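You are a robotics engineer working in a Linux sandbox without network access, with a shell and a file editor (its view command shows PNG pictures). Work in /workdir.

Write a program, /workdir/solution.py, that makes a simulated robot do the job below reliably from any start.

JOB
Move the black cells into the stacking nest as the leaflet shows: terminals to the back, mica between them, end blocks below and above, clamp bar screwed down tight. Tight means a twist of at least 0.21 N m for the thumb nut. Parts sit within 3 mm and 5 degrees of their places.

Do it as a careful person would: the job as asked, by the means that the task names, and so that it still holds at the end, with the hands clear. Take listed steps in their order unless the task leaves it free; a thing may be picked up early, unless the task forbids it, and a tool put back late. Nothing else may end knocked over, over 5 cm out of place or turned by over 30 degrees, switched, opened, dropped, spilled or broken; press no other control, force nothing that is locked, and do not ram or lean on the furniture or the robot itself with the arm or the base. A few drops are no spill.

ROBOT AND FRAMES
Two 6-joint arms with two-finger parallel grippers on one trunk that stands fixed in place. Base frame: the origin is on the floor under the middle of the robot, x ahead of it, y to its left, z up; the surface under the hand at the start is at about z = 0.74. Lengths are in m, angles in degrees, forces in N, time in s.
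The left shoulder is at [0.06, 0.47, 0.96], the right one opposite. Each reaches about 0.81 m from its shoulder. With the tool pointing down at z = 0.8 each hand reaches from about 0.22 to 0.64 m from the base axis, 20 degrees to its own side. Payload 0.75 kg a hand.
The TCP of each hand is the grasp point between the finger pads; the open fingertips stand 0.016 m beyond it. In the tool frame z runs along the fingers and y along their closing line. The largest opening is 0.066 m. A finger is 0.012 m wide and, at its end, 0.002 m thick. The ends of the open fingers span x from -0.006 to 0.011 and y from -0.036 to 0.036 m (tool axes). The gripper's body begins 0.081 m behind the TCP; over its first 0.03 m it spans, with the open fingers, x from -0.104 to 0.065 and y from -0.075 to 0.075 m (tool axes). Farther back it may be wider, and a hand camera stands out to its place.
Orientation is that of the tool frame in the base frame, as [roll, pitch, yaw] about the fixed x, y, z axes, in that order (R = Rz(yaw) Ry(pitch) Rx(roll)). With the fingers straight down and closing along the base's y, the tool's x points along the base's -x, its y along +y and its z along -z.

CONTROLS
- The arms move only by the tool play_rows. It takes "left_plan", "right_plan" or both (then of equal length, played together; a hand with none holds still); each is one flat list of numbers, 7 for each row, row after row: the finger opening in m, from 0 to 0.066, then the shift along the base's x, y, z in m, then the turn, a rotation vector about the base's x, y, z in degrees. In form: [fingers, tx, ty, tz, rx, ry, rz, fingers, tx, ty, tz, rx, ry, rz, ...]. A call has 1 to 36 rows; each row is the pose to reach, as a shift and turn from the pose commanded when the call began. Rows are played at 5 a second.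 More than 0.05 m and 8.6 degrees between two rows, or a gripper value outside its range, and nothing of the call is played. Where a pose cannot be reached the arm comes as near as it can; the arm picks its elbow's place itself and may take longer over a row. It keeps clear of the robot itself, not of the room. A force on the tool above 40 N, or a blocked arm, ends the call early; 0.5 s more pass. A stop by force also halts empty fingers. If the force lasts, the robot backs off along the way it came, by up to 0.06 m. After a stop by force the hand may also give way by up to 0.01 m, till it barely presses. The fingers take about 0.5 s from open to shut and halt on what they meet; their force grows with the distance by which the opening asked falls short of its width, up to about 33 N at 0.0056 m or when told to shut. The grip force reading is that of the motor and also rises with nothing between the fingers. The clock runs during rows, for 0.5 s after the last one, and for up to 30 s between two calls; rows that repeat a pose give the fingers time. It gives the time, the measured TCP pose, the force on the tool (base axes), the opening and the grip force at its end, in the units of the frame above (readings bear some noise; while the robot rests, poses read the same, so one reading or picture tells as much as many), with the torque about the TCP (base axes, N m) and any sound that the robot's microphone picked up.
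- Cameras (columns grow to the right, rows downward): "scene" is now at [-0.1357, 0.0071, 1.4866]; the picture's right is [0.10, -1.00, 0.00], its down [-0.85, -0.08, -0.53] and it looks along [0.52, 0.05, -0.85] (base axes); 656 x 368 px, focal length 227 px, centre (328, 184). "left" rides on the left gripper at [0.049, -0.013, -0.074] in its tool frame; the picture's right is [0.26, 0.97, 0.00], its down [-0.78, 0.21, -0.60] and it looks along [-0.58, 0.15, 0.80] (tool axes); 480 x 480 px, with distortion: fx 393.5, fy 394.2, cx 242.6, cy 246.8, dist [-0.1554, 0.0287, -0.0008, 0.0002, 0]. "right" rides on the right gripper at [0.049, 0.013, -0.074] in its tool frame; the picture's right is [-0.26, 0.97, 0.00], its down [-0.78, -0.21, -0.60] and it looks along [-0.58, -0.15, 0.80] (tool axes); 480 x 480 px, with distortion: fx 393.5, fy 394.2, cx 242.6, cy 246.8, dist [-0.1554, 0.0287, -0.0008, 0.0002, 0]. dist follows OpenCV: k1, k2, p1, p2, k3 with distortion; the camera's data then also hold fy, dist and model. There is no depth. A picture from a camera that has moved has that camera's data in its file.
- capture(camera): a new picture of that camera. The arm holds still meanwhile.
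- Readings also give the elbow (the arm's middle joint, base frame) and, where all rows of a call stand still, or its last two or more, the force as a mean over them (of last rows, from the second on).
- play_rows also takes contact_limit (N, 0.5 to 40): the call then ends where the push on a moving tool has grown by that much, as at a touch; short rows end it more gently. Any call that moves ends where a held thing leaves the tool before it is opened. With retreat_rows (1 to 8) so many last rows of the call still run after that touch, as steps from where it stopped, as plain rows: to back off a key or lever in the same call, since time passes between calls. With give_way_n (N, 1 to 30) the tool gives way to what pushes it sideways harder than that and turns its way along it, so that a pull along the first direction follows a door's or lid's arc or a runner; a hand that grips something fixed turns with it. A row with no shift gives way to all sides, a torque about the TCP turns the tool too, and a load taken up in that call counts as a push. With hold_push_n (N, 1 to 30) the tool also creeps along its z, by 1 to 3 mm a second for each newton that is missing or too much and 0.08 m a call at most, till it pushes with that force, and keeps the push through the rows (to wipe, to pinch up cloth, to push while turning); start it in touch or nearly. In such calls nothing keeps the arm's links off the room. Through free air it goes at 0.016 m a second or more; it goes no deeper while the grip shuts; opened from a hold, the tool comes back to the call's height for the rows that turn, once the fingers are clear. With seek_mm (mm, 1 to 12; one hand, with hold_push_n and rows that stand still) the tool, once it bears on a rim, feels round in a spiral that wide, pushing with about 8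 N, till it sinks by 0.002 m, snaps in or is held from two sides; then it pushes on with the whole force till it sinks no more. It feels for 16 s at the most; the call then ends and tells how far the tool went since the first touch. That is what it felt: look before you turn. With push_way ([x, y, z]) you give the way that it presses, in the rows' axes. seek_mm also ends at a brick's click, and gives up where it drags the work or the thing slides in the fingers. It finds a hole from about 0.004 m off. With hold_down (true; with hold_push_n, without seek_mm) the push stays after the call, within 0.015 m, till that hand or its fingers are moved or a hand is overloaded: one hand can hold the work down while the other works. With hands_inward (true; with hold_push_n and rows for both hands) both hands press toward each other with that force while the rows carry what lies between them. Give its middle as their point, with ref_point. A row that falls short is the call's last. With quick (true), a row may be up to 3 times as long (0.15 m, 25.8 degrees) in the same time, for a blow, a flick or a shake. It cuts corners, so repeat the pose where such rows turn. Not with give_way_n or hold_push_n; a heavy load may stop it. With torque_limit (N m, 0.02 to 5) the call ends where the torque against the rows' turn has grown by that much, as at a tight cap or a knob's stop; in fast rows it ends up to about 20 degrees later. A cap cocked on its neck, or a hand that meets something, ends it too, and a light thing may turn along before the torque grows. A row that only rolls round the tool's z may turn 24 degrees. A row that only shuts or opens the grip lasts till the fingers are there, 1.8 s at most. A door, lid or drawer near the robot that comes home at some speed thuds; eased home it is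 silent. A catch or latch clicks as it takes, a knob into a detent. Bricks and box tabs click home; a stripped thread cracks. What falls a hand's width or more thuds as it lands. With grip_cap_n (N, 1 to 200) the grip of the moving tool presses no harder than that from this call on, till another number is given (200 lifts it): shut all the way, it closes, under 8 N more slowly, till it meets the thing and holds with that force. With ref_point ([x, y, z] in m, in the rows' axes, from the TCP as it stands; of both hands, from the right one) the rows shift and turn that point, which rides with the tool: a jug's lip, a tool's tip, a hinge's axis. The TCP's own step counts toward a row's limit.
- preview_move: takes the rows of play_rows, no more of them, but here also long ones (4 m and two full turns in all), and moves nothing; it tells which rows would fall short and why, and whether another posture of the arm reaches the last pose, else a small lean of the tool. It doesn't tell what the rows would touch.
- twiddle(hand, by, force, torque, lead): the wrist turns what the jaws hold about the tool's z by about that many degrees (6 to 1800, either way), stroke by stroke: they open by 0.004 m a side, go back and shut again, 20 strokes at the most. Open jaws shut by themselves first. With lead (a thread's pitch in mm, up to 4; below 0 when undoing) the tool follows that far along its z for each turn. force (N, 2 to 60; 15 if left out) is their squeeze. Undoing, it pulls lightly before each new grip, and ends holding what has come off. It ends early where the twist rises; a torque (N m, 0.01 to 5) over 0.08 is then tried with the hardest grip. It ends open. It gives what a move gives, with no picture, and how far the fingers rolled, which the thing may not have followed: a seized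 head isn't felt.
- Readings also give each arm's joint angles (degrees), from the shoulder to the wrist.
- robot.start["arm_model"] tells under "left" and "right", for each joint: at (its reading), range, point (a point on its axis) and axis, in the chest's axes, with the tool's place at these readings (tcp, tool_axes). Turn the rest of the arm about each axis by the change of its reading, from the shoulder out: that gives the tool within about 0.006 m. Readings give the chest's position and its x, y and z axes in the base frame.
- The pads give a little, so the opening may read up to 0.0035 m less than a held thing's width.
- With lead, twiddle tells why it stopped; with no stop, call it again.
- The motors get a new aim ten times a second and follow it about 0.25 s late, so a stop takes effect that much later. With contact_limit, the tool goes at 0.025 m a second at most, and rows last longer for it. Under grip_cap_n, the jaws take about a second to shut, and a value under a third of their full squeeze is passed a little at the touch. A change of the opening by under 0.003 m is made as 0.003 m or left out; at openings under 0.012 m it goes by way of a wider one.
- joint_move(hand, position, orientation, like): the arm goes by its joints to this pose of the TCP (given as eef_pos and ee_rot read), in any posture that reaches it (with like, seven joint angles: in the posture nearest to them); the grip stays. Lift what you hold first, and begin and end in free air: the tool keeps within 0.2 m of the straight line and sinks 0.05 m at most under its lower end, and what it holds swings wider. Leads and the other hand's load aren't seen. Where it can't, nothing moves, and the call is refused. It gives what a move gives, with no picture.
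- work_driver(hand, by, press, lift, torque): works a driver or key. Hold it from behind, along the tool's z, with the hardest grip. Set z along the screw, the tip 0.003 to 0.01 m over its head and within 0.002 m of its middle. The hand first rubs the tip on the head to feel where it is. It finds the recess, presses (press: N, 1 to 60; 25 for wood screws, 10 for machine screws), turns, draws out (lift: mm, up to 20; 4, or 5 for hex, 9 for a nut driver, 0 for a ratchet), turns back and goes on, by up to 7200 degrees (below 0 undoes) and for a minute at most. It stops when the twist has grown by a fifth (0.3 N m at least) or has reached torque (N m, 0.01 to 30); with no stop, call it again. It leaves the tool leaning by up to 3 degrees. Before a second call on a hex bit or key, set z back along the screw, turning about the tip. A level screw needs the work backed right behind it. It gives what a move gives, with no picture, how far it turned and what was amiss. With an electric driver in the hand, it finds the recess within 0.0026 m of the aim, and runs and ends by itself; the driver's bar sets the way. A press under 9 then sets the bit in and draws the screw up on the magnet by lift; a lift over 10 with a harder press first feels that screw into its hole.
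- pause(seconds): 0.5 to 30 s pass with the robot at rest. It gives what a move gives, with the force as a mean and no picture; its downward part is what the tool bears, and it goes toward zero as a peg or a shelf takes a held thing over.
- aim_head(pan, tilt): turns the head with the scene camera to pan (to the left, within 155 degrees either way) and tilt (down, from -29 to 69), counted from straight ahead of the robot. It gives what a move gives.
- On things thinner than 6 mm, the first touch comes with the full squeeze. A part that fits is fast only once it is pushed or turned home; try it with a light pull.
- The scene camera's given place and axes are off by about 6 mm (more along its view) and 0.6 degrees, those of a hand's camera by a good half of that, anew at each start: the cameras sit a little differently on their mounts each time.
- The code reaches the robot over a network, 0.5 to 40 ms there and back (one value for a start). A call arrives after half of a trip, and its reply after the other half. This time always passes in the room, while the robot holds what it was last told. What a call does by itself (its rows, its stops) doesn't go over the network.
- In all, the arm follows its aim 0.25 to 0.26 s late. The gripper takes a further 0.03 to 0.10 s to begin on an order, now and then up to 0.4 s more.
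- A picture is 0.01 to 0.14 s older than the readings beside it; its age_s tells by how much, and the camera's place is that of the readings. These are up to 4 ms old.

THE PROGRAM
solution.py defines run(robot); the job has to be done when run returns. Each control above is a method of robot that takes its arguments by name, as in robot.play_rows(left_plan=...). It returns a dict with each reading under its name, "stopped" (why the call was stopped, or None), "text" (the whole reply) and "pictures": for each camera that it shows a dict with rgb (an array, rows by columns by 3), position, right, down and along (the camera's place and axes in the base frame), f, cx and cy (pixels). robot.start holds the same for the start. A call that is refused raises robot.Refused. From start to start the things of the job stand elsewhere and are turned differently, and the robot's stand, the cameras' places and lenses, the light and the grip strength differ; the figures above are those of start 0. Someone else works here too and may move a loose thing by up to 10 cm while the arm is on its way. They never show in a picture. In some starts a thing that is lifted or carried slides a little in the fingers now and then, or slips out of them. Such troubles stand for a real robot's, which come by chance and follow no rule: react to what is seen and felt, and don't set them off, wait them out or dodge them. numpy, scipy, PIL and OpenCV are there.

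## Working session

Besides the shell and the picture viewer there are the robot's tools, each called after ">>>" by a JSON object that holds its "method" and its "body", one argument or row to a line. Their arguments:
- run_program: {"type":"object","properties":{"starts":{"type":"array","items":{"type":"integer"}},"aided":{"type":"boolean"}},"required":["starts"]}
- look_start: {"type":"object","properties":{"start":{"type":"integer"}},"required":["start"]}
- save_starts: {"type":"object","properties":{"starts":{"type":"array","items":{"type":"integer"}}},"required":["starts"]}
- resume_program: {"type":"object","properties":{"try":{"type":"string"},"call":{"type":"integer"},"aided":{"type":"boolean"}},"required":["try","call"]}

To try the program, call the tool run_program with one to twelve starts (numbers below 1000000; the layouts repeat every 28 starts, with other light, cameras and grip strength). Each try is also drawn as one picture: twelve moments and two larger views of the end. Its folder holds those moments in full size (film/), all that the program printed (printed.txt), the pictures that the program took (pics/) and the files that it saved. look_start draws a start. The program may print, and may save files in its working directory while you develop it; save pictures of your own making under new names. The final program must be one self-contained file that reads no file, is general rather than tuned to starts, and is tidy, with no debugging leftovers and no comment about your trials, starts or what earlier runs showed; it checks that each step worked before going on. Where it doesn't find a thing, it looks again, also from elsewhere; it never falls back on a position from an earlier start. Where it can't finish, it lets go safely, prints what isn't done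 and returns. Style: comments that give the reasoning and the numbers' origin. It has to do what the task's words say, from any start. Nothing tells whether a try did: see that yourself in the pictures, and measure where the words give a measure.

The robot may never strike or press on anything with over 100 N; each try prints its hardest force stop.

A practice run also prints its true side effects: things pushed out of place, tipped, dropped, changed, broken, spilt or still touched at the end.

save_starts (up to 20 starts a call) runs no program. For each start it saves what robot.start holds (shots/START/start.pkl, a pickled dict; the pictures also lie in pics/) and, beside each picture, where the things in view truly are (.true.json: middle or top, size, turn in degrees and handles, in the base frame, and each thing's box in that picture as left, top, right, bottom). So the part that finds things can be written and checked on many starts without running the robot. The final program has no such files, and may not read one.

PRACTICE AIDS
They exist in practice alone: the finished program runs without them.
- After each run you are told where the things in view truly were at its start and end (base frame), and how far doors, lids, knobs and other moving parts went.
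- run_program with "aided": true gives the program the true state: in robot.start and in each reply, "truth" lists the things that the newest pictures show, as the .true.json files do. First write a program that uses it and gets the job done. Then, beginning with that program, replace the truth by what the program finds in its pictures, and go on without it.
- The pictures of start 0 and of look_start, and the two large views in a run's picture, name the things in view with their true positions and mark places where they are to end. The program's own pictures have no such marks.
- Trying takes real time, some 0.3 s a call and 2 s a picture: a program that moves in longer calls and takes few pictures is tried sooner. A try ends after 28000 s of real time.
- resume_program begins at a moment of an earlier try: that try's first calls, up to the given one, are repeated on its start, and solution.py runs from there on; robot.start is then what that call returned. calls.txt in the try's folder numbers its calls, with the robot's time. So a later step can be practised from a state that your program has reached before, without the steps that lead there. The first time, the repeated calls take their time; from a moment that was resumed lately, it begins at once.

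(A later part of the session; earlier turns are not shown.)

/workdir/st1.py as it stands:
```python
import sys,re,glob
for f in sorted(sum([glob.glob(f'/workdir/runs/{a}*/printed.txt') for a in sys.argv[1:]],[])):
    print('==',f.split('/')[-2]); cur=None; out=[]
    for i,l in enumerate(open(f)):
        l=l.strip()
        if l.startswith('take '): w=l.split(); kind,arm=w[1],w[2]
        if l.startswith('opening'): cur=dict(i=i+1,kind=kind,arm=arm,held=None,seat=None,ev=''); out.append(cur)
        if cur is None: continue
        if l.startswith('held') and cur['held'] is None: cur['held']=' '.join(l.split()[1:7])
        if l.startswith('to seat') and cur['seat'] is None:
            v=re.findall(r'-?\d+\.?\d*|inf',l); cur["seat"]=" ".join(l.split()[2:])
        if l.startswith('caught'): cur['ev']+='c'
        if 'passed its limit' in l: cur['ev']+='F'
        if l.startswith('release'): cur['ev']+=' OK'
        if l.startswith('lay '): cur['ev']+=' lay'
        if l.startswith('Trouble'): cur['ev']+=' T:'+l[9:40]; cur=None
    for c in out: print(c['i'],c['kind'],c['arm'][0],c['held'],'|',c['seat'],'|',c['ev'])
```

```bash
cd /workdir && python3 st1.py 037 2>&1 | tail -150 | cut -c1-200; grep -n "CHECKPOINT\|Trouble" runs/037_start58/printed.txt | cut -c1-200 | head -70
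```

```text
198 cell l lean-0.2 tilt-0.5 yaw179.7 x0.1 al23.6 d-3.7 | 0.9 [ 0. -8. 0. 0. 0.] fall 9 |  OK
222 mica r lean-0.1 tilt0.5 yaw0.1 x0.0 al-5.8 d-5.9 | inf [0. 0. 0. 0. 0.] fall 0 |  lay
240 mica l lean-5.8 tilt0.3 yaw-0.1 x-0.3 al-12.1 d-5.8 | 0.6 [ 0. 0. 0. 0. 180.] fall 9 |  OK
263 cell l lean-5.7 tilt-0.8 yaw180.0 x-0.1 al12.7 d-5.7 | 0.4 [ 0. -4. 0. 0. 0.] fall 1 |  OK
287 mica r lean-14.9 tilt0.1 yaw0.2 x0.1 al-12.1 d-4.4 | 2.4 [-14. 4. -14. 0. 0.] fall 11 |  OK
310 cell l lean-15.1 tilt0.0 yaw-179.9 x-0.0 al-0.4 d-3.9 | 0.0 [0. 0. 0. 0. 0.] fall 1 |  OK
335 mica r lean-27.1 tilt0.3 yaw-179.8 x-0.1 al-6.5 d-3.7 | 1.4 [ -3.5 12. -3.5 0. 180. ] fall 9 |  OK
359 cell l lean-19.0 tilt2.7 yaw180.0 x0.4 al-0.5 d-2.9 | 0.0 [0. 0. 0. 0. 0.] fall 1 |  OK
381 mica r lean-24.3 tilt-0.4 yaw0.4 x0.1 al0.5 d-4.1 | 1.4 [-3.5 8. -3.5 0. 0. ] fall 8 |  OK
406 cell l lean21.7 tilt2.3 yaw0.3 x-0.8 al-7.4 d-6.0 | 0.1 [0. 0. 0. 0. 0.] fall 3 |  OK
430 block l lean-30.6 tilt0.2 yaw179.9 x0.1 al18.6 d-5.6 | 0.1 [0. 0. 0. 0. 0.] fall 3 |  OK
451 bar l lean-18.5 tilt-0.5 yaw-180.0 x0.2 al-1.6 d-0.3 | 0.0 [0. 0. 0. 0. 0.] fall 1 |  OK
479 nut l lean0.3 tilt0.3 yaw-0.3 x-0.3 al2.6 d-0.4 | 0.0 [0. 0. 0. 0. 0.] fall 1 |  OK
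546 nut l lean-33.3 tilt0.2 yaw0.2 x-0.1 al2.4 d-0.9 | 0.0 [ 0. 0. 0. 0. 195.] fall 1 | c OK
== 037_start63
78 block l lean29.6 tilt-0.0 yaw179.3 x0.0 al48.6 d-1.5 | 0.7 [0. 0. 0. 0. 0.] fall 9 |  OK
104 cell l lean14.4 tilt-1.4 yaw-0.8 x1.7 al-37.2 d-3.5 | 0.7 [0. 0. 0. 0. 0.] fall 13 |  OK
127 mica l lean21.0 tilt-0.1 yaw0.2 x-0.1 al18.4 d-4.4 | 4.8 [ 0. -16. 0. -16. 180.] fall 37 |  lay
147 mica l lean9.0 tilt-0.1 yaw-0.6 x-0.1 al-28.9 d-5.8 | 0.7 [0. 0. 0. 0. 0.] fall 9 |  OK
170 cell l lean8.6 tilt0.1 yaw-0.3 x1.7 al-30.8 d-3.5 | 0.0 [0. 0. 0. 0. 0.] fall 1 |  OK
200 mica r lean-0.1 tilt0.2 yaw-0.1 x0.0 al1.7 d-4.8 | inf [0. 0. 0. 0. 0.] fall 0 |  lay
218 mica l lean-3.4 tilt0.1 yaw-179.9 x0.1 al12.6 d-3.3 | 0.3 [ 0. 0. 0. 0. 180.] fall 5 |  OK
241 cell l lean-0.4 tilt-1.6 yaw-179.7 x-0.3 al13.6 d-5.6 | 0.0 [0. 0. 0. 0. 0.] fall 1 |  OK
267 mica r None | None |  T:stopped while lifting the mica:
299 mica r lean-0.3 tilt0.8 yaw0.2 x0.0 al0.7 d-4.3 | inf [0. 0. 0. 0. 0.] fall 0 |  lay
317 mica l lean-6.5 tilt0.0 yaw-179.6 x0.1 al5.1 d-4.0 | 0.1 [0. 0. 0. 0. 0.] fall 4 |  OK
341 cell l lean-3.6 tilt1.7 yaw-0.1 x-0.7 al-0.9 d-3.5 | 0.0 [0. 0. 0. 0. 0.] fall 1 |  OK
365 mica r lean-0.3 tilt-0.6 yaw-0.0 x0.1 al1.7 d-3.9 | inf [0. 0. 0. 0. 0.] fall 0 |  lay
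385 mica l lean-6.0 tilt-0.2 yaw179.9 x0.1 al7.1 d-6.0 | 0.2 [0. 0. 0. 0. 0.] fall 6 |  OK
408 cell l None | None |  T:stopped while lifting the cell:
441 cell l lean0.7 tilt1.4 yaw-0.4 x-0.8 al0.3 d-5.9 | 0.0 [0. 0. 0. 0. 0.] fall 1 |  OK
463 mica r lean-32.9 tilt-0.3 yaw0.1 x0.2 al7.7 d-5.4 | 0.8 [0. 8. 0. 0. 0.] fall 7 |  OK
489 cell l lean-0.1 tilt1.3 yaw0.1 x-0.7 al-0.0 d-3.2 | 0.0 [0. 0. 0. 0. 0.] fall 1 |  OK
516 block r lean-34.5 tilt-0.2 yaw-0.7 x-0.1 al-1.6 d2.4 | 0.8 [0. 4. 0. 0. 0.] fall 5 |  OK
539 bar l lean-0.7 tilt-0.1 yaw0.1 x-0.1 al0.0 d0.0 | 0.0 [0. 0. 0. 0. 0.] fall 1 |  OK
561 nut l lean0.5 tilt0.1 yaw-0.0 x-0.1 al1.3 d-1.0 | 0.0 [0. 0. 0. 0. 0.] fall 1 |  OK
626 nut l lean-15.6 tilt0.4 yaw0.6 x0.1 al0.3 d-1.9 | 0.0 [ 0. 0. 0. 0. 180.] fall 1 |  OK
== 037_start65
78 block l lean24.5 tilt0.2 yaw179.8 x0.0 al43.0 d-2.8 | 0.9 [0. 0. 0. 0. 0.] fall 13 |  OK
102 cell l lean15.3 tilt-0.4 yaw0.1 x1.8 al-37.3 d-4.3 | 0.7 [0. 0. 0. 0. 0.] fall 13 |  OK
127 mica r lean-0.2 tilt0.3 yaw-0.1 x0.1 al-0.6 d-0.5 | inf [0. 0. 0. 0. 0.] fall 0 |  lay
145 mica l lean9.3 tilt-0.2 yaw0.1 x-0.1 al-30.1 d-4.6 | 0.4 [ 0. 0. 0. 0. 180.] fall 9 |  OK
168 cell l lean9.3 tilt-0.2 yaw179.6 x1.9 al31.2 d-3.7 | 0.0 [0. 0. 0. 0. 0.] fall 1 |  OK
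193 mica r lean-0.1 tilt1.2 yaw0.2 x0.2 al-0.2 d-0.8 | inf [0. 0. 0. 0. 0.] fall 0 |  lay
209 mica l lean3.3 tilt-0.0 yaw-179.9 x0.1 al18.9 d-3.6 | 0.1 [0. 0. 0. 0. 0.] fall 3 |  OK
232 cell l lean0.7 tilt1.4 yaw-0.4 x-0.6 al-13.1 d-5.0 | 0.0 [0. 0. 0. 0. 0.] fall 1 |  OK
258 mica r lean0.1 tilt0.7 yaw0.3 x0.1 al-0.1 d-1.2 | inf [0. 0. 0. 0. 0.] fall 0 |  lay
274 mica l lean-0.3 tilt0.0 yaw-179.8 x0.1 al-1.1 d-3.3 | 0.1 [0. 0. 0. 0. 0.] fall 3 |  OK
297 cell l lean0.2 tilt1.1 yaw0.0 x-0.7 al-0.1 d-5.0 | 0.0 [0. 0. 0. 0. 0.] fall 1 |  OK
322 mica l lean24.1 tilt0.0 yaw0.4 x-0.1 al-12.2 d-4.9 | 0.4 [0. 0. 0. 0. 0.] fall 9 |  OK
344 cell l lean-0.1 tilt0.5 yaw0.1 x-0.7 al-0.0 d-4.0 | 0.0 [0. 0. 0. 0. 0.] fall 1 |  OK
368 mica r lean-11.9 tilt-0.1 yaw0.2 x0.1 al0.3 d-0.5 | inf [0. 0. 0. 0. 0.] fall 0 |  lay
384 mica l lean0.4 tilt-0.2 yaw-179.9 x0.1 al1.8 d-3.9 | 0.1 [0. 0. 0. 0. 0.] fall 4 |  OK
406 cell l lean-2.7 tilt1.4 yaw-0.1 x-0.8 al-0.7 d-3.7 | 0.0 [0. 0. 0. 0. 0.] fall 1 |  OK
438 block r lean41.2 tilt-1.1 yaw0.7 x0.1 al17.6 d-1.8 | inf [0. 0. 0. 0. 0.] fall 0 |  lay
454 block l lean0.5 tilt0.1 yaw-0.0 x0.0 al0.2 d-2.8 | 0.0 [0. 0. 0. 0. 0.] fall 1 |  OK
476 bar l lean-5.4 tilt-0.2 yaw0.5 x0.1 al1.6 d-1.3 | 0.0 [0. 0. 0. 0. 0.] fall 1 | cccc lay
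523 bar l lean-0.2 tilt-0.2 yaw179.7 x-0.3 al-1.0 d-1.3 | 0.0 [0. 0. 0. 0. 0.] fall 1 | cccc lay
570 bar l lean0.0 tilt-0.0 yaw-0.3 x-0.1 al0.1 d-2.6 | 0.0 [0. 0. 0. 0. 0.] fall 1 |  OK
594 nut l lean-2.8 tilt-0.4 yaw0.3 x0.1 al-0.5 d1.7 | 0.0 [0. 0. 0. 0. 0.] fall 1 |  OK
660 nut l lean-13.1 tilt0.1 yaw-0.5 x0.0 al0.1 d-0.2 | 0.0 [ 0. 0. 0. 0. 210.] fall 1 |  OK
== 037_start67
118 nut l lean-26.8 tilt-0.2 yaw-1.2 x0.1 al-0.4 d1.0 | None |  lay
136 block l lean29.9 tilt-0.3 yaw179.3 x0.2 al47.6 d-1.0 | 0.5 [0. 0. 0. 0. 0.] fall 5 |  OK
160 cell l lean15.2 tilt-0.5 yaw-0.8 x1.7 al-36.6 d-3.1 | 0.6 [0. 0. 0. 0. 0.] fall 9 |  OK
186 mica l lean24.3 tilt0.5 yaw-179.8 x0.0 al-21.5 d-3.0 | 5.6 [-10.5 0. -10.5 8. 180. ] fall 37 |  lay
202 mica l lean9.1 tilt-0.3 yaw-0.5 x-0.0 al-31.8 d-3.5 | 0.4 [0. 0. 0. 0. 0.] fall 9 |  OK
229 cell l lean8.2 tilt-1.2 yaw179.2 x1.7 al30.9 d-4.6 | 0.1 [0. 0. 0. 0. 0.] fall 1 |  OK
258 mica r lean0.0 tilt-0.4 yaw0.0 x0.1 al-2.0 d-3.4 | inf [0. 0. 0. 0. 0.] fall 0 |  lay
278 mica l lean-2.6 tilt-0.0 yaw179.9 x0.1 al14.1 d-4.5 | 0.3 [ 0. 0. 0. 0. 180.] fall 5 |  OK
301 cell l lean-0.2 tilt-1.4 yaw179.9 x-0.2 al12.6 d-4.8 | 0.0 [0. 0. 0. 0. 0.] fall 1 |  OK
328 mica r lean-0.1 tilt0.0 yaw-0.1 x0.0 al-0.6 d-0.1 | inf [0. 0. 0. 0. 0.] fall 0 |  lay
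344 mica l lean-6.5 tilt0.4 yaw-179.9 x0.1 al6.9 d-2.9 | 0.1 [0. 0. 0. 0. 0.] fall 3 |  OK
367 cell l lean0.0 tilt0.7 yaw-0.2 x-0.6 al-0.7 d-3.2 | 0.0 [0. 0. 0. 0. 0.] fall 1 |  OK
390 mica r lean0.2 tilt0.8 yaw0.1 x0.0 al-0.4 d-3.0 | inf [0. 0. 0. 0. 0.] fall 0 |  lay
406 mica l lean-5.9 tilt0.3 yaw-179.5 x0.1 al8.5 d-3.7 | 0.1 [0. 0. 0. 0. 0.] fall 4 |  OK
428 cell l lean0.8 tilt2.4 yaw0.0 x-0.8 al0.2 d-5.8 | 0.0 [0. 0. 0. 0. 0.] fall 1 |  OK
462 mica r lean-35.9 tilt0.8 yaw0.4 x0.2 al18.5 d-1.0 | 0.8 [0. 8. 0. 0. 0.] fall 6 |  OK
505 cell l lean0.0 tilt1.0 yaw0.1 x-0.7 al-0.8 d-3.9 | 0.0 [0. 0. 0. 0. 0.] fall 1 |  OK
527 block r lean-39.1 tilt-0.7 yaw0.2 x0.0 al-7.6 d-2.4 | 0.1 [0. 0. 0. 0. 0.] fall 1 |  OK
567 bar l lean-0.7 tilt-0.3 yaw-0.0 x0.0 al0.8 d-3.6 | 0.0 [0. 0. 0. 0. 0.] fall 1 |  OK
593 nut l lean0.7 tilt0.3 yaw0.5 x-0.1 al0.6 d-0.2 | 0.0 [0. 0. 0. 0. 0.] fall 1 |  OK
653 nut l lean-15.1 tilt-0.3 yaw0.7 x0.0 al0.0 d-0.1 | 0.0 [ 0. 0. 0. 0. 180.] fall 1 |  OK
== 037_start75
77 nut l lean7.0 tilt-0.2 yaw-0.1 x-0.9 al1.8 d-0.0 | None |  lay
93 block l lean23.4 tilt0.1 yaw-0.8 x-1.0 al-43.1 d-5.2 | 1.1 [ 0. 0. 0. 0. 180.] fall 17 |  OK
118 cell l lean15.3 tilt0.4 yaw-0.3 x0.8 al-36.0 d-3.4 | 0.7 [0. 0. 0. 0. 0.] fall 13 |  OK
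142 mica r lean0.5 tilt-0.4 yaw0.1 x0.2 al0.8 d-3.4 | inf [0. 0. 0. 0. 0.] fall 0 |  lay
160 mica l lean15.1 tilt0.5 yaw-0.2 x-1.0 al-27.9 d-5.4 | 0.8 [ 0. 0. 0. 0. 180.] fall 6 |  OK
183 cell l lean8.2 tilt-0.1 yaw-0.3 x0.8 al-29.5 d-3.5 | 0.0 [0. 0. 0. 0. 0.] fall 1 |  OK
208 mica r lean0.1 tilt-0.1 yaw0.0 x0.1 al1.2 d-5.2 | inf [0. 0. 0. 0. 0.] fall 0 |  lay
226 mica l None | None |  T:stopped while lifting the mica:
263 mica l lean0.2 tilt0.1 yaw180.0 x0.9 al14.1 d-6.0 | 0.2 [0. 0. 0. 0. 0.] fall 6 |  OK
288 cell l lean0.1 tilt-0.0 yaw-0.2 x-1.2 al-12.2 d-4.3 | 0.0 [0. 0. 0. 0. 0.] fall 1 |  OK
311 mica r lean0.2 tilt-0.2 yaw-0.2 x0.1 al7.1 d-4.6 | inf [0. 0. 0. 0. 0.] fall 0 |  lay
331 mica l lean-3.0 tilt0.3 yaw179.8 x0.9 al11.9 d-4.4 | 0.2 [0. 0. 0. 0. 0.] fall 4 |  OK
355 cell l lean0.8 tilt2.4 yaw0.3 x-1.7 al1.7 d-4.7 | 0.0 [0. 0. 0. 0. 0.] fall 1 |  OK
378 mica r lean0.2 tilt-0.1 yaw-0.2 x0.1 al0.9 d-3.9 | inf [0. 0. 0. 0. 0.] fall 0 |  lay
398 mica l lean-3.0 tilt0.2 yaw-179.9 x0.9 al12.8 d-4.7 | 0.2 [0. 0. 0. 0. 0.] fall 5 |  OK
420 cell l lean0.2 tilt0.9 yaw0.1 x-1.4 al1.3 d-4.3 | 0.0 [0. 0. 0. 0. 0.] fall 1 |  OK
444 mica r lean-36.1 tilt-0.2 yaw-0.5 x0.2 al17.5 d-5.1 | 0.8 [0. 8. 0. 0. 0.] fall 7 |  OK
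467 cell l lean-0.4 tilt-0.7 yaw0.3 x-1.1 al0.3 d-5.9 | 0.0 [0. 0. 0. 0. 0.] fall 1 |  OK
489 block r lean-42.7 tilt-0.4 yaw0.1 x0.1 al5.0 d-5.0 | 0.2 [0. 0. 0. 0. 0.] fall 5 |  OK
510 bar l None | None |  T:stopped while lifting the bar: 
538 bar l lean-1.0 tilt0.3 yaw0.4 x-1.0 al-0.4 d-0.2 | 0.0 [0. 0. 0. 0. 0.] fall 1 | cc OK
586 nut l lean0.6 tilt-0.3 yaw0.1 x-0.9 al1.8 d0.6 | 0.0 [0. 0. 0. 0. 0.] fall 1 |  OK
650 nut l lean-15.6 tilt-0.2 yaw0.1 x-0.7 al1.3 d4.4 | 0.0 [ 0. 0. 0. 0. 180.] fall 1 |  OK
== 037_start76
79 nut l lean13.3 tilt-0.2 yaw0.2 x-0.2 al0.8 d-0.6 | None |  lay
104 block l lean26.5 tilt0.0 yaw179.5 x0.1 al43.2 d-2.8 | 0.9 [0. 0. 0. 0. 0.] fall 13 |  OK
129 cell l lean15.2 tilt0.4 yaw-0.0 x1.5 al-33.9 d-6.1 | 0.8 [0. 0. 0. 0. 0.] fall 13 |  OK
153 mica l lean24.0 tilt0.3 yaw0.0 x-0.1 al17.2 d-4.6 | 5.9 [-10.5 0. -10.5 8. 0. ] fall 41 |  lay
171 mica l lean8.9 tilt0.1 yaw-179.4 x0.2 al30.4 d-5.2 | 0.5 [ 0. 0. 0. 0. 180.] fall 9 |  OK
196 cell l lean8.4 tilt-0.2 yaw-1.1 x1.7 al-30.5 d-4.3 | 0.0 [0. 0. 0. 0. 0.] fall 1 |  OK
223 mica r lean0.1 tilt-0.2 yaw0.0 x0.0 al1.1 d-4.0 | inf [0. 0. 0. 0. 0.] fall 0 |  lay
241 mica l lean-6.0 tilt0.1 yaw-180.0 x0.2 al12.4 d-3.7 | 0.4 [0. 0. 0. 0. 0.] fall 9 |  OK
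264 cell l lean-0.7 tilt-1.3 yaw-0.3 x-0.3 al-12.4 d-4.5 | 0.0 [0. 0. 0. 0. 0.] fall 1 |  OK
289 mica r lean-0.3 tilt-0.1 yaw-0.2 x0.1 al0.5 d-3.6 | inf [0. 0. 0. 0. 0.] fall 0 |  lay
307 mica l lean-6.3 tilt0.5 yaw-179.7 x0.2 al10.5 d-3.6 | 0.1 [ 0. 0. 0. 0. 180.] fall 4 |  OK
332 cell l lean-0.3 tilt0.3 yaw0.1 x-0.8 al0.5 d-6.1 | 0.0 [0. 0. 0. 0. 0.] fall 1 |  OK
360 mica r lean-0.1 tilt-0.2 yaw0.1 x0.1 al-0.0 d-4.1 | inf [0. 0. 0. 0. 0.] fall 0 |  lay
382 mica l lean-6.0 tilt0.2 yaw-179.8 x0.2 al12.6 d-4.4 | 0.2 [0. 0. 0. 0. 0.] fall 5 |  OK
404 cell l lean0.2 tilt0.8 yaw0.2 x-0.7 al-1.1 d-5.6 | 0.0 [0. 0. 0. 0. 0.] fall 1 |  OK
428 mica r lean-39.1 tilt-0.7 yaw-179.9 x-0.2 al-17.3 d-4.3 | 0.4 [ 0. 0. 0. 0. 180.] fall 7 |  OK
450 cell l lean-0.6 tilt-0.6 yaw0.1 x-0.3 al-0.8 d-6.2 | 0.0 [0. 0. 0. 0. 0.] fall 1 |  OK
472 block r lean-39.0 tilt-0.3 yaw-5.1 x0.7 al13.4 d-4.2 | 0.1 [0. 0. 0. 0. 0.] fall 3 | c OK
508 block l lean-2.4 tilt-0.8 yaw0.9 x-0.9 al-0.6 d-2.0 | 0.0 [0. 0. 0. 0. 0.] fall 1 |  OK
532 bar l lean5.0 tilt0.2 yaw-179.2 x0.3 al-0.4 d-1.0 | 0.0 [0. 0. 0. 0. 0.] fall 1 |  OK
562 nut l lean0.7 tilt-0.0 yaw0.5 x-0.1 al0.9 d-0.3 | 0.0 [0. 0. 0. 0. 0.] fall 1 |  OK
628 nut r lean-15.7 tilt-0.2 yaw0.2 x0.1 al0.3 d0.2 | 0.0 [0. 0. 0. 0. 0.] fall 1 |  OK
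== 037_start85
80 block r lean29.7 tilt0.1 yaw0.7 x0.0 al-48.9 d-4.3 | inf [0. 0. 0. 0. 0.] fall 0 |  lay
100 block r lean31.9 tilt-0.2 yaw-0.6 x0.0 al-52.6 d-5.4 | 9.2 [ -4. 16. -10. 8. 180.] fall 16 |  OK
125 cell l lean-21.1 tilt0.4 yaw-179.9 x0.1 al-13.1 d-3.4 | 11.4 [ -4. -16. -6. -8. 0.] fall 57 |  OK
148 mica r lean12.0 tilt-0.1 yaw-0.4 x0.1 al23.5 d-3.5 | 6.3 [-14. 4. -14. 0. 180.] fall 37 |  OK
170 cell l lean-24.4 tilt0.8 yaw-180.0 x0.1 al4.8 d-3.6 | 7.1 [-4. -8. -6. 0. 0.] fall 45 |  OK
192 mica r lean12.2 tilt-0.3 yaw-179.9 x-0.1 al-23.6 d-4.6 | 4.2 [-14. 4. -14. 0. 0.] fall 21 |  OK
214 cell l lean-27.3 tilt1.0 yaw179.7 x0.0 al-1.1 d-2.4 | 4.5 [-4. -8. -6. 0. 0.] fall 33 |  OK
236 mica r lean-15.2 tilt-0.1 yaw179.8 x-0.2 al12.9 d-5.8 | 2.6 [-14. 4. -14. 0. 180.] fall 13 |  OK
258 cell l lean-27.2 tilt-0.7 yaw179.7 x-0.2 al-0.2 d-5.5 | 3.2 [-4. -8. -6. 0. 0.] fall 17 |  OK
280 mica r lean-26.8 tilt0.1 yaw-179.7 x-0.1 al-0.8 d-4.0 | 1.5 [ -7. 8. -7. 0. 180.] fall 9 |  OK
308 cell l lean-25.2 tilt-4.3 yaw179.9 x-0.5 al-0.1 d-4.9 | 3.7 [ -4. -16. -6. -4. 0.] fall 16 |  OK
335 mica r lean21.2 tilt0.2 yaw179.7 x-0.1 al-23.4 d-5.5 | 2.3 [-14. 0. -14. 0. 0.] fall 13 |  OK
356 cell l lean0.2 tilt1.0 yaw-0.0 x-0.7 al0.8 d-4.0 | inf [0. 0. 0. 0. 0.] fall 0 |  lay
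372 cell l lean-45.2 tilt-0.1 yaw179.8 x-0.0 al-13.3 d-4.0 | 1.0 [0. 0. 0. 0. 0.] fall 13 |  OK
396 block r lean-41.8 tilt-1.1 yaw-4.9 x0.4 al-15.6 d-3.6 | 0.6 [0. 0. 0. 0. 0.] fall 9 |  OK
419 bar l lean-36.0 tilt-0.8 yaw-179.3 x-0.7 al47.2 d-1.9 | 0.5 [0. 0. 0. 0. 0.] fall 1 |  OK
457 nut l lean-18.3 tilt0.7 yaw-0.0 x-0.1 al-0.2 d0.5 | 0.0 [ 0. 0. 0. 0. 195.] fall 1 |  lay
497 nut l lean-19.2 tilt0.9 yaw-0.5 x0.0 al1.5 d2.4 | 0.0 [ 0. 0. 0. 0. 195.] fall 1 | c OK
590 nut r lean-19.8 tilt-0.4 yaw0.2 x-0.0 al2.9 d2.7 | 0.0 [ 0. 0. 0. 0. 345.] fall 1 | c OK
71:CHECKPOINT 0 call 16 t=40.9,43.4 cpu=14
119:CHECKPOINT 1 call 70 t=147.5,108.3 cpu=47
144:CHECKPOINT 2 call 93 t=203.3,108.3 cpu=68
184:CHECKPOINT 3 call 138 t=324.9,286.6 cpu=119
207:CHECKPOINT 4 call 164 t=371.9,286.6 cpu=129
250:CHECKPOINT 5 call 215 t=489.8,449.4 cpu=172
273:CHECKPOINT 6 call 239 t=529.7,449.4 cpu=180
303:CHECKPOINT 7 call 274 t=544.9,587.6 cpu=197
328:CHECKPOINT 8 call 300 t=633.3,597.4 cpu=206
360:CHECKPOINT 9 call 334 t=647.8,692.7 cpu=221
371:Trouble: the left arm was stopped on its way: stopped in row 6 (left hand): the held thing left the tool; the commanded pose is now the measured one
398:CHECKPOINT 9 call 359 t=735.8,743.7 cpu=228
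420:CHECKPOINT 10 call 380 t=783.5,749.1 cpu=235
442:CHECKPOINT 11 call 406 t=793.5,829.4 cpu=244
464:CHECKPOINT 12 call 429 t=872.3,838.0 cpu=250
488:CHECKPOINT 13 call 456 t=884.3,919.1 cpu=262
499:Trouble: the left arm was stopped on its way: stopped in row 4 (left hand): the held thing left the tool; the commanded pose is now the measured one
523:CHECKPOINT 13 call 474 t=956.1,925.5 cpu=266
780:Trouble: the bar didn't get to its seat
803:CHECKPOINT 13 call 747 t=1312.5,925.5 cpu=336
1058:Trouble: the bar didn't get to its seat
1079:CHECKPOINT 13 call 1017 t=1662.3,925.5 cpu=402
1322:Trouble: the bar didn't get to its seat
1343:CHECKPOINT 13 call 1305 t=2014.8,925.5 cpu=463
1598:Trouble: the bar didn't get to its seat
1619:CHECKPOINT 13 call 1591 t=2372.6,925.5 cpu=522
1804:Trouble: stopped while lifting the bar: stopped in row 6 (left hand): the held thing left the tool; the commanded pose is now the measured one
1825:CHECKPOINT 13 call 1799 t=2635.8,925.5 cpu=566
```

```bash
cd /workdir && cat src/h_handle.py src/j_job.py
```

```text
# ---------------------------------------------------------------------------
# Handling: taking a part, setting it into its seat, laying it down.
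# ---------------------------------------------------------------------------
def off(arm, goal):
    """How far the tool is from a pose, in mm and degrees."""
    return abs(between(arm.tool, goal) / spread(1, 1))


def check(stopped, doing):
    if stopped:
        raise Trouble(f"stopped while {doing}: {stopped}")


def come_over(bench, arm, goal, opening=None):
    """Bring the tool to a pose in free air, to about a millimetre sideways."""
    if (off(arm, goal) > (15, 15, 25, 10, 10, 10)).any():
        bench.travel(arm, goal, opening)
    else:
        check(arm.settle(goal, spread([0.7, 0.7, 3.5], [0.8, 0.8, 0.5]), opening=opening), "taking aim")


def take(bench, plan, parts):
    """Take the handiest of these parts and lift it. Returns the arm."""
    _, part, arm, grip = plan.choose(parts, bench.arms)
    if part is None:
        raise Trouble(f"no {plan.kind} is within reach")
    bench.use(arm)
    opening, height = jaws_for(part.kind), HOVER
    tool = reach_for(bench, arm, part, part.T, grip[None])[1][0]
    for n in range(7):
        come_over(bench, arm, raised(tool, height), opening)
        bench.look(arm, part, unsure=n == 0)
        moved = [other for other in bench.loose() if other is part and part.share < 0.45 or other.seen > 60 and other.share < 0.15]
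        if moved:
            raise Trouble(f"a {moved[0].kind} isn't where it was")
        cost, (tool,) = reach_for(bench, arm, part, part.T, grip[None])
        if n == 0 or not np.isfinite(cost[0]):
            _, _, _, grip = plan.choose([part], [arm], near=arm.tool)
            if grip is None:
                raise Trouble(f"the {part.kind} can't be taken as it lies")
            tool = reach_for(bench, arm, part, part.T, grip[None])[1][0]
        say('take', part.kind, arm.name, describe(part.T, tool), 'off', off(arm, tool))  # DEV
        if n and (off(arm, tool) < (1.2 + 0.2 * n, 2.5, 40, 2, 2, 2)).all():
            break
        height = 20 * MM
    # Where the finger ends have to go down to what the part lies on, they are to touch it.
    touch = tool[2, 3] - (part.T @ grip)[2, 3] > 0.5 * MM
    goal = raised(tool, -1.5 * MM * touch)
    for n in range(7):                  # each move ends a little differently, the more so the farther the arm is stretched
        check(arm.move(goal, pace=0.5, free=not touch), f"reaching for the {part.kind}")
        if (off(arm, tool) < np.multiply((2.5, 2.5, 1.2 if touch else 2.0, 2, 2, 2), max(1, n / 2))).all():
            break
    say('at grip', u(between(tool, arm.tool)), 'touch', touch, force(arm))  # DEV
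    if off(arm, tool)[2] > 5:
        raise Trouble(f"the fingers didn't get down beside the {part.kind}")
    arm.fingers(0.0, 4)
    say('opening', arm.opening, arm.reply[arm.name + '_grip_force'])  # DEV
    if not -4 * MM < arm.opening - part.size[0] < 13 * MM:
        raise Trouble(f"the fingers didn't get the {part.kind}")
    if part.kind == "nut":              # it is round: its x is taken to run along the closing line
        part.T = part.T @ turn("z", heading(arm.tool @ turn("z", 90)) - heading(part.T))
    arm.held, part.taken_at = part, arm.tool
    part.T = inv(arm.tool) @ part.T
    check(bench.rise(arm, 35 * MM), f"lifting the {part.kind}")
    look_at_held(bench, arm, unsure=True)
    return arm


def holds(arm):
    return arm.held is not None and arm.opening > arm.held.size[0] - 5 * MM


def look_at_held(bench, arm, unsure=False):
    """Measure the part in the hand: it may have slid."""
    part = arm.held
    bench.look(arm, part, unsure)
    say('held', describe(np.eye(4), inv(part.T)), 'at', rel(bench, arm.tool @ part.T), arm.opening)  # DEV
    if not holds(arm):
        raise Trouble(f"the {part.kind} has slipped out")


def let_go(bench, arm, T, sd, clear):
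    """Open the fingers, see that the part lies about at T, and rise to the height clear."""
    part = arm.held
    arm.fingers(min(0.066, arm.opening + 10 * MM), 3)
    arm.held, part.T, part.sd = None, T, sd
    check(bench.rise(arm, 12 * MM), "leaving a part")
    bench.look(arm, part)
    say('rests', rel(bench, part.T), round(part.share, 2))  # DEV
    check(bench.rise(arm, max(clear - arm.tool[2, 3], 15 * MM)), "leaving a part")


def lower(arm, way, led=False):
    """Lower the tool slowly along a row of poses, or till something bears it. After nine of them the way is corrected.

    led: guides or studs hold the part, so the tool stays where they have put it sideways."""
    for _ in range(len(way) // 9 + 3):
        above = arm.tool[2, 3] - way[:, 2, 3]
        ahead = shift(*(arm.tool - way[abs(above).argmin()])[:2, 3] * led) @ way[above > 2.5 * MM][:9]
        # The joints' friction reads up to 5 N here, rubbing on the guides as much again.
        if not len(ahead) or arm.follow(arm.angles(ahead), pace=0.4, free=False) or arm.borne > 13:
            break
        say('  lower', u(between(ahead[-1], arm.tool)), force(arm))  # DEV


def lay_down(bench, plan, arm):
    """Lay the held part where it is best taken anew, else where it came from."""
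    part = arm.held
    cost, (tool,) = plan.to_spot(arm, part, inv(part.T)[None])
    T = (tool if np.isfinite(cost[0]) else part.taken_at) @ part.T
    say('lay', part.kind, rel(bench, T), cost)  # DEV
    for n in range(4):
        come_over(bench, arm, raised(T @ inv(part.T), 12 * MM if n else HOVER))
        look_at_held(bench, arm)
        if (off(arm, T @ inv(part.T)) < (2, 2, 40, 2, 2, 1.5)).all():
            break
    lower(arm, T[None] @ inv(part.T))
    say('laid', rel(bench, arm.tool @ part.T), force(arm))  # DEV
    let_go(bench, arm, bench.resting(part, arm.tool @ part.T), ROUGHLY, 0)


def set_in(bench, plan, arm, tries):
    """Lower the held part to its seat and let go. Where the grip won't do for that, the part stays in the hand.

    The more tries there have been, the more readily a poor grip is put up with."""
    part, slab = arm.held, plan.kind in STACK
    rim = bench.T[2, 3] + (GUIDE_TOP if slab else STUD_TOP)
    corners = np.array(list(itertools.product((-0.5, 0.5), (-0.5, 0.5), (-0.5,)))) * part.size
    # The guides' flare takes up 3 mm; the holes of bar and nuts have less than 1 mm to spare.
    within = (1.2, 1.2, 0.7) if slab else (0.6, 0.6, 0.35 if plan.kind == "bar" else 180)
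    planned, catches = None, 0
    for n in range(12):
        if planned is None or (abs(between(planned, inv(part.T)) / spread(2.5, 2)) > 1).any():
            planned = inv(part.T)
            (cost,), (angles,), (fall,) = plan.to_seat(arm, planned[None])
            say('to seat', round(cost, 1), angles, 'fall', round(fall * 1000))  # DEV
            if cost == np.inf or cost > LIFT + 1 and cost > plan.to_spot(arm, part, planned[None])[0][0] + 1 + tries:
                return
            entry = plan.over_seat(angles, 1.0)[0]
            entry = raised(entry, rim - apply(entry, corners)[:, 2].min())
        come_over(bench, arm, raised(entry, (6 if n else 14) * MM) @ inv(part.T))
        look_at_held(bench, arm)
        error = abs(between(arm.tool @ part.T, entry) / spread(1, 1))
        if n == 0 or (error[[0, 1, 5]] > np.multiply(within, 1 + 0.15 * n)).any() or error[3:5].max() > 2:
            continue
        # First just past the rim: a part that catches there only turns in the fingers, and a corner stays up.
        grip, top = inv(part.T), entry[2, 3] - plan.seat[2, 3]
        way = np.concatenate([plan.over_seat(angles, h) for h in np.linspace(top, fall, int((top - fall) / (5 * MM)) + 2)])
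        depths = rim - (way[:, 2, :3] @ corners.T).max(1) - way[:, 2, 3]
        inside = min(np.searchsorted(depths, (12 if slab else 5) * MM), len(way) - 1)
        lower(arm, way[:inside + 1] @ grip)
        look_at_held(bench, arm)
        T = arm.tool @ part.T
        say('entered', round(1000 * (rim - apply(T, corners)[:, 2].max())), round(1000 * depths[inside]), u(between(way[inside], T)))  # DEV
        if rim - apply(T, corners)[:, 2].max() > 0.35 * depths[inside] and abs(T - way[inside])[:2, 3].max() < 5 * MM:
            lower(arm, way[inside:] @ grip, led=True)
            if arm.tool[2, 3] < (way[-1] @ grip)[2, 3] + (15 if slab else 8) * MM:
                break
        say('caught')  # DEV
        check(arm.move(raised(arm.tool, rim + 8 * MM - apply(arm.tool @ part.T, corners)[:, 2].min()), pace=0.5, free=False),
              "backing out")
        catches += 1
        if catches == 4:                # a new grip is likelier to help than a fifth try
            return
    else:
        return
    say('release', rel(bench, arm.tool @ part.T), force(arm), 'room', bench.room(arm, arm.q, bench.obstacles(), arm.opening) * 1000, arm.q)  # DEV
    let_go(bench, arm, plan.seat @ turn("z", angles[4]), spread([1, 1, 3], [2, 2, 1]), bench.T[2, 3] + 0.2)


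# ---------------------------------------------------------------------------
# The job, in the leaflet's order.
# ---------------------------------------------------------------------------
def seats(bench):
    """Each part's kind and the pose in which it is let go."""
    kinds = STACK + ["bar"]
    tops = NEST_FLOOR + np.cumsum([SIZE[kind][2] for kind in kinds])
    return ([(kind, bench.T @ shift(z=top - SIZE[kind][2] / 2)) for kind, top in zip(kinds, tops)]
            + [("nut", bench.T @ shift(0, y, NUT_SET)) for y in (STUD_Y, -STUD_Y)])


def next_seat(bench, kind):
    return [seat for other, seat in seats(bench) if other == kind][sum(p.placed and p.kind == kind for p in bench.parts)]


def sits(part, kind, seat):
    """Whether the part is in this seat. Guides and studs hold it much closer than a picture tells."""
    if kind == "nut":                   # it may be anywhere on the thread
        seat = raised(seat, np.clip(part.T[2, 3] - seat[2, 3], NUT_HOME - NUT_SET, 0))
    steps = [between(seat @ turn("z", yaw), part.T) / spread([4, 4, 4.5], [6, 6, 10]) for yaw in TURNS[kind]]
    return part.kind == kind and abs(np.array(steps)).max(1).min() < 1


def bring(bench, parts, to_seat=True):
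    """Bring one of these like parts to its seat, laying it down on the way where that is needed; or only lay it down."""
    kind = parts[0].kind
    seat = next_seat(bench, kind)
    for tries in range(4):
        plan = Plan(bench, kind, seat)
        arm = take(bench, plan, parts)
        part = arm.held
        if to_seat:
            set_in(bench, plan, arm, tries)
        if not arm.held:
            if (part.share < 0.45 or not sits(part, kind, seat)) and not look_closely(bench, part):
                raise Trouble(f"the {kind} doesn't show in its seat")
            part.placed = sits(part, kind, seat)
        else:
            lay_down(bench, plan, arm)
        if part.placed or not to_seat:
            return
        parts = [part]
    raise Trouble(f"the {kind} didn't get to its seat")


def next_step(bench):
    """Do what comes next, by what is known of the bench. Returns False when nothing is left to do."""
    places = seats(bench)
    placed = [part for part in bench.parts if part.placed]
    slack = [part for part in placed if part.kind == "nut" and not part.tight]
    if slack:
        screw_down(bench, slack[0])
        return True
    if len(placed) == len(places):
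        return False
    kind, seat = places[len(placed)]
    for part in bench.loose():
        if bench.in_the_nest(part):     # it has slipped, or was let go and hangs
            part.placed = look_closely(bench, part) and sits(part, kind, seat)
            if not part.placed:
                bring(bench, [part], part.kind == kind)
            return True
    # A nut behind the nest is only within reach over the empty nest, so it is brought to the front first.
    behind = [nut for nut in bench.loose("nut") if apply(inv(bench.T), nut.T[:3, 3])[0] > 0]
    if behind and not placed:
        bring(bench, behind, to_seat=False)
    elif bench.loose(kind):
        bring(bench, bench.loose(kind))
    else:
        raise Trouble(f"no {kind} is to be found")
    return True


def get_clear(bench):
    """After a trouble: rise, and lay down what is still held."""
    for arm in bench.arms:
        if arm.parked:
            continue
        part = arm.held
        if not holds(arm):
            if part:
                arm.held, part.T = None, bench.resting(part, part.taken_at @ part.T)
            arm.fingers(max(arm.opening + 10 * MM, 40 * MM), 3)
        if bench.rise(arm, 40 * MM):    # the shoulder alone lifts the hand off whatever it rests on
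            arm.follow([arm.q - (0, 3, 0, 0, 0, 0)], pace=0.5, free=False)
        if arm.held:
            look_at_held(bench, arm, unsure=True)
            lay_down(bench, Plan(bench, part.kind, next_seat(bench, part.kind)), arm)


def run(robot):
    robot = Counting(robot)  # DEV
    bench, troubles, shaken = Bench(robot), 0, False
    if RESUME: bench = restore(robot, RESUME)  # DEV
    while troubles < 25:
        try:
            if bench.T is None:
                find_bench(bench)
                find_parts(bench, anew=False)
            elif shaken:
                get_clear(bench)
                find_parts(bench, anew=True)
            shaken = False
            checkpoint(bench, str(sum(part.placed for part in bench.parts)))  # DEV
            if STOP(bench): break  # DEV
            if not next_step(bench):
                break
        except (Trouble, robot.Refused) as trouble:
            print("Trouble:", trouble)
            troubles, shaken = troubles + 1, True
    dump()  # DEV
    try:
        if shaken and bench.T is not None:
            get_clear(bench)
        for arm in bench.arms:
            bench.park(arm)
    except (Trouble, robot.Refused) as trouble:
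        print("Trouble:", trouble)
    left = [kind for kind, count in WANTED.items() if sum(part.kind == kind and part.placed for part in bench.parts) < count]
    if left or sum(part.tight for part in bench.parts) < 2:
        print("Not done: the nuts aren't both tight." + "".join(f" A {kind} isn't in place." for kind in left))
    else:
        print("Done: the stack is built and clamped.")
```

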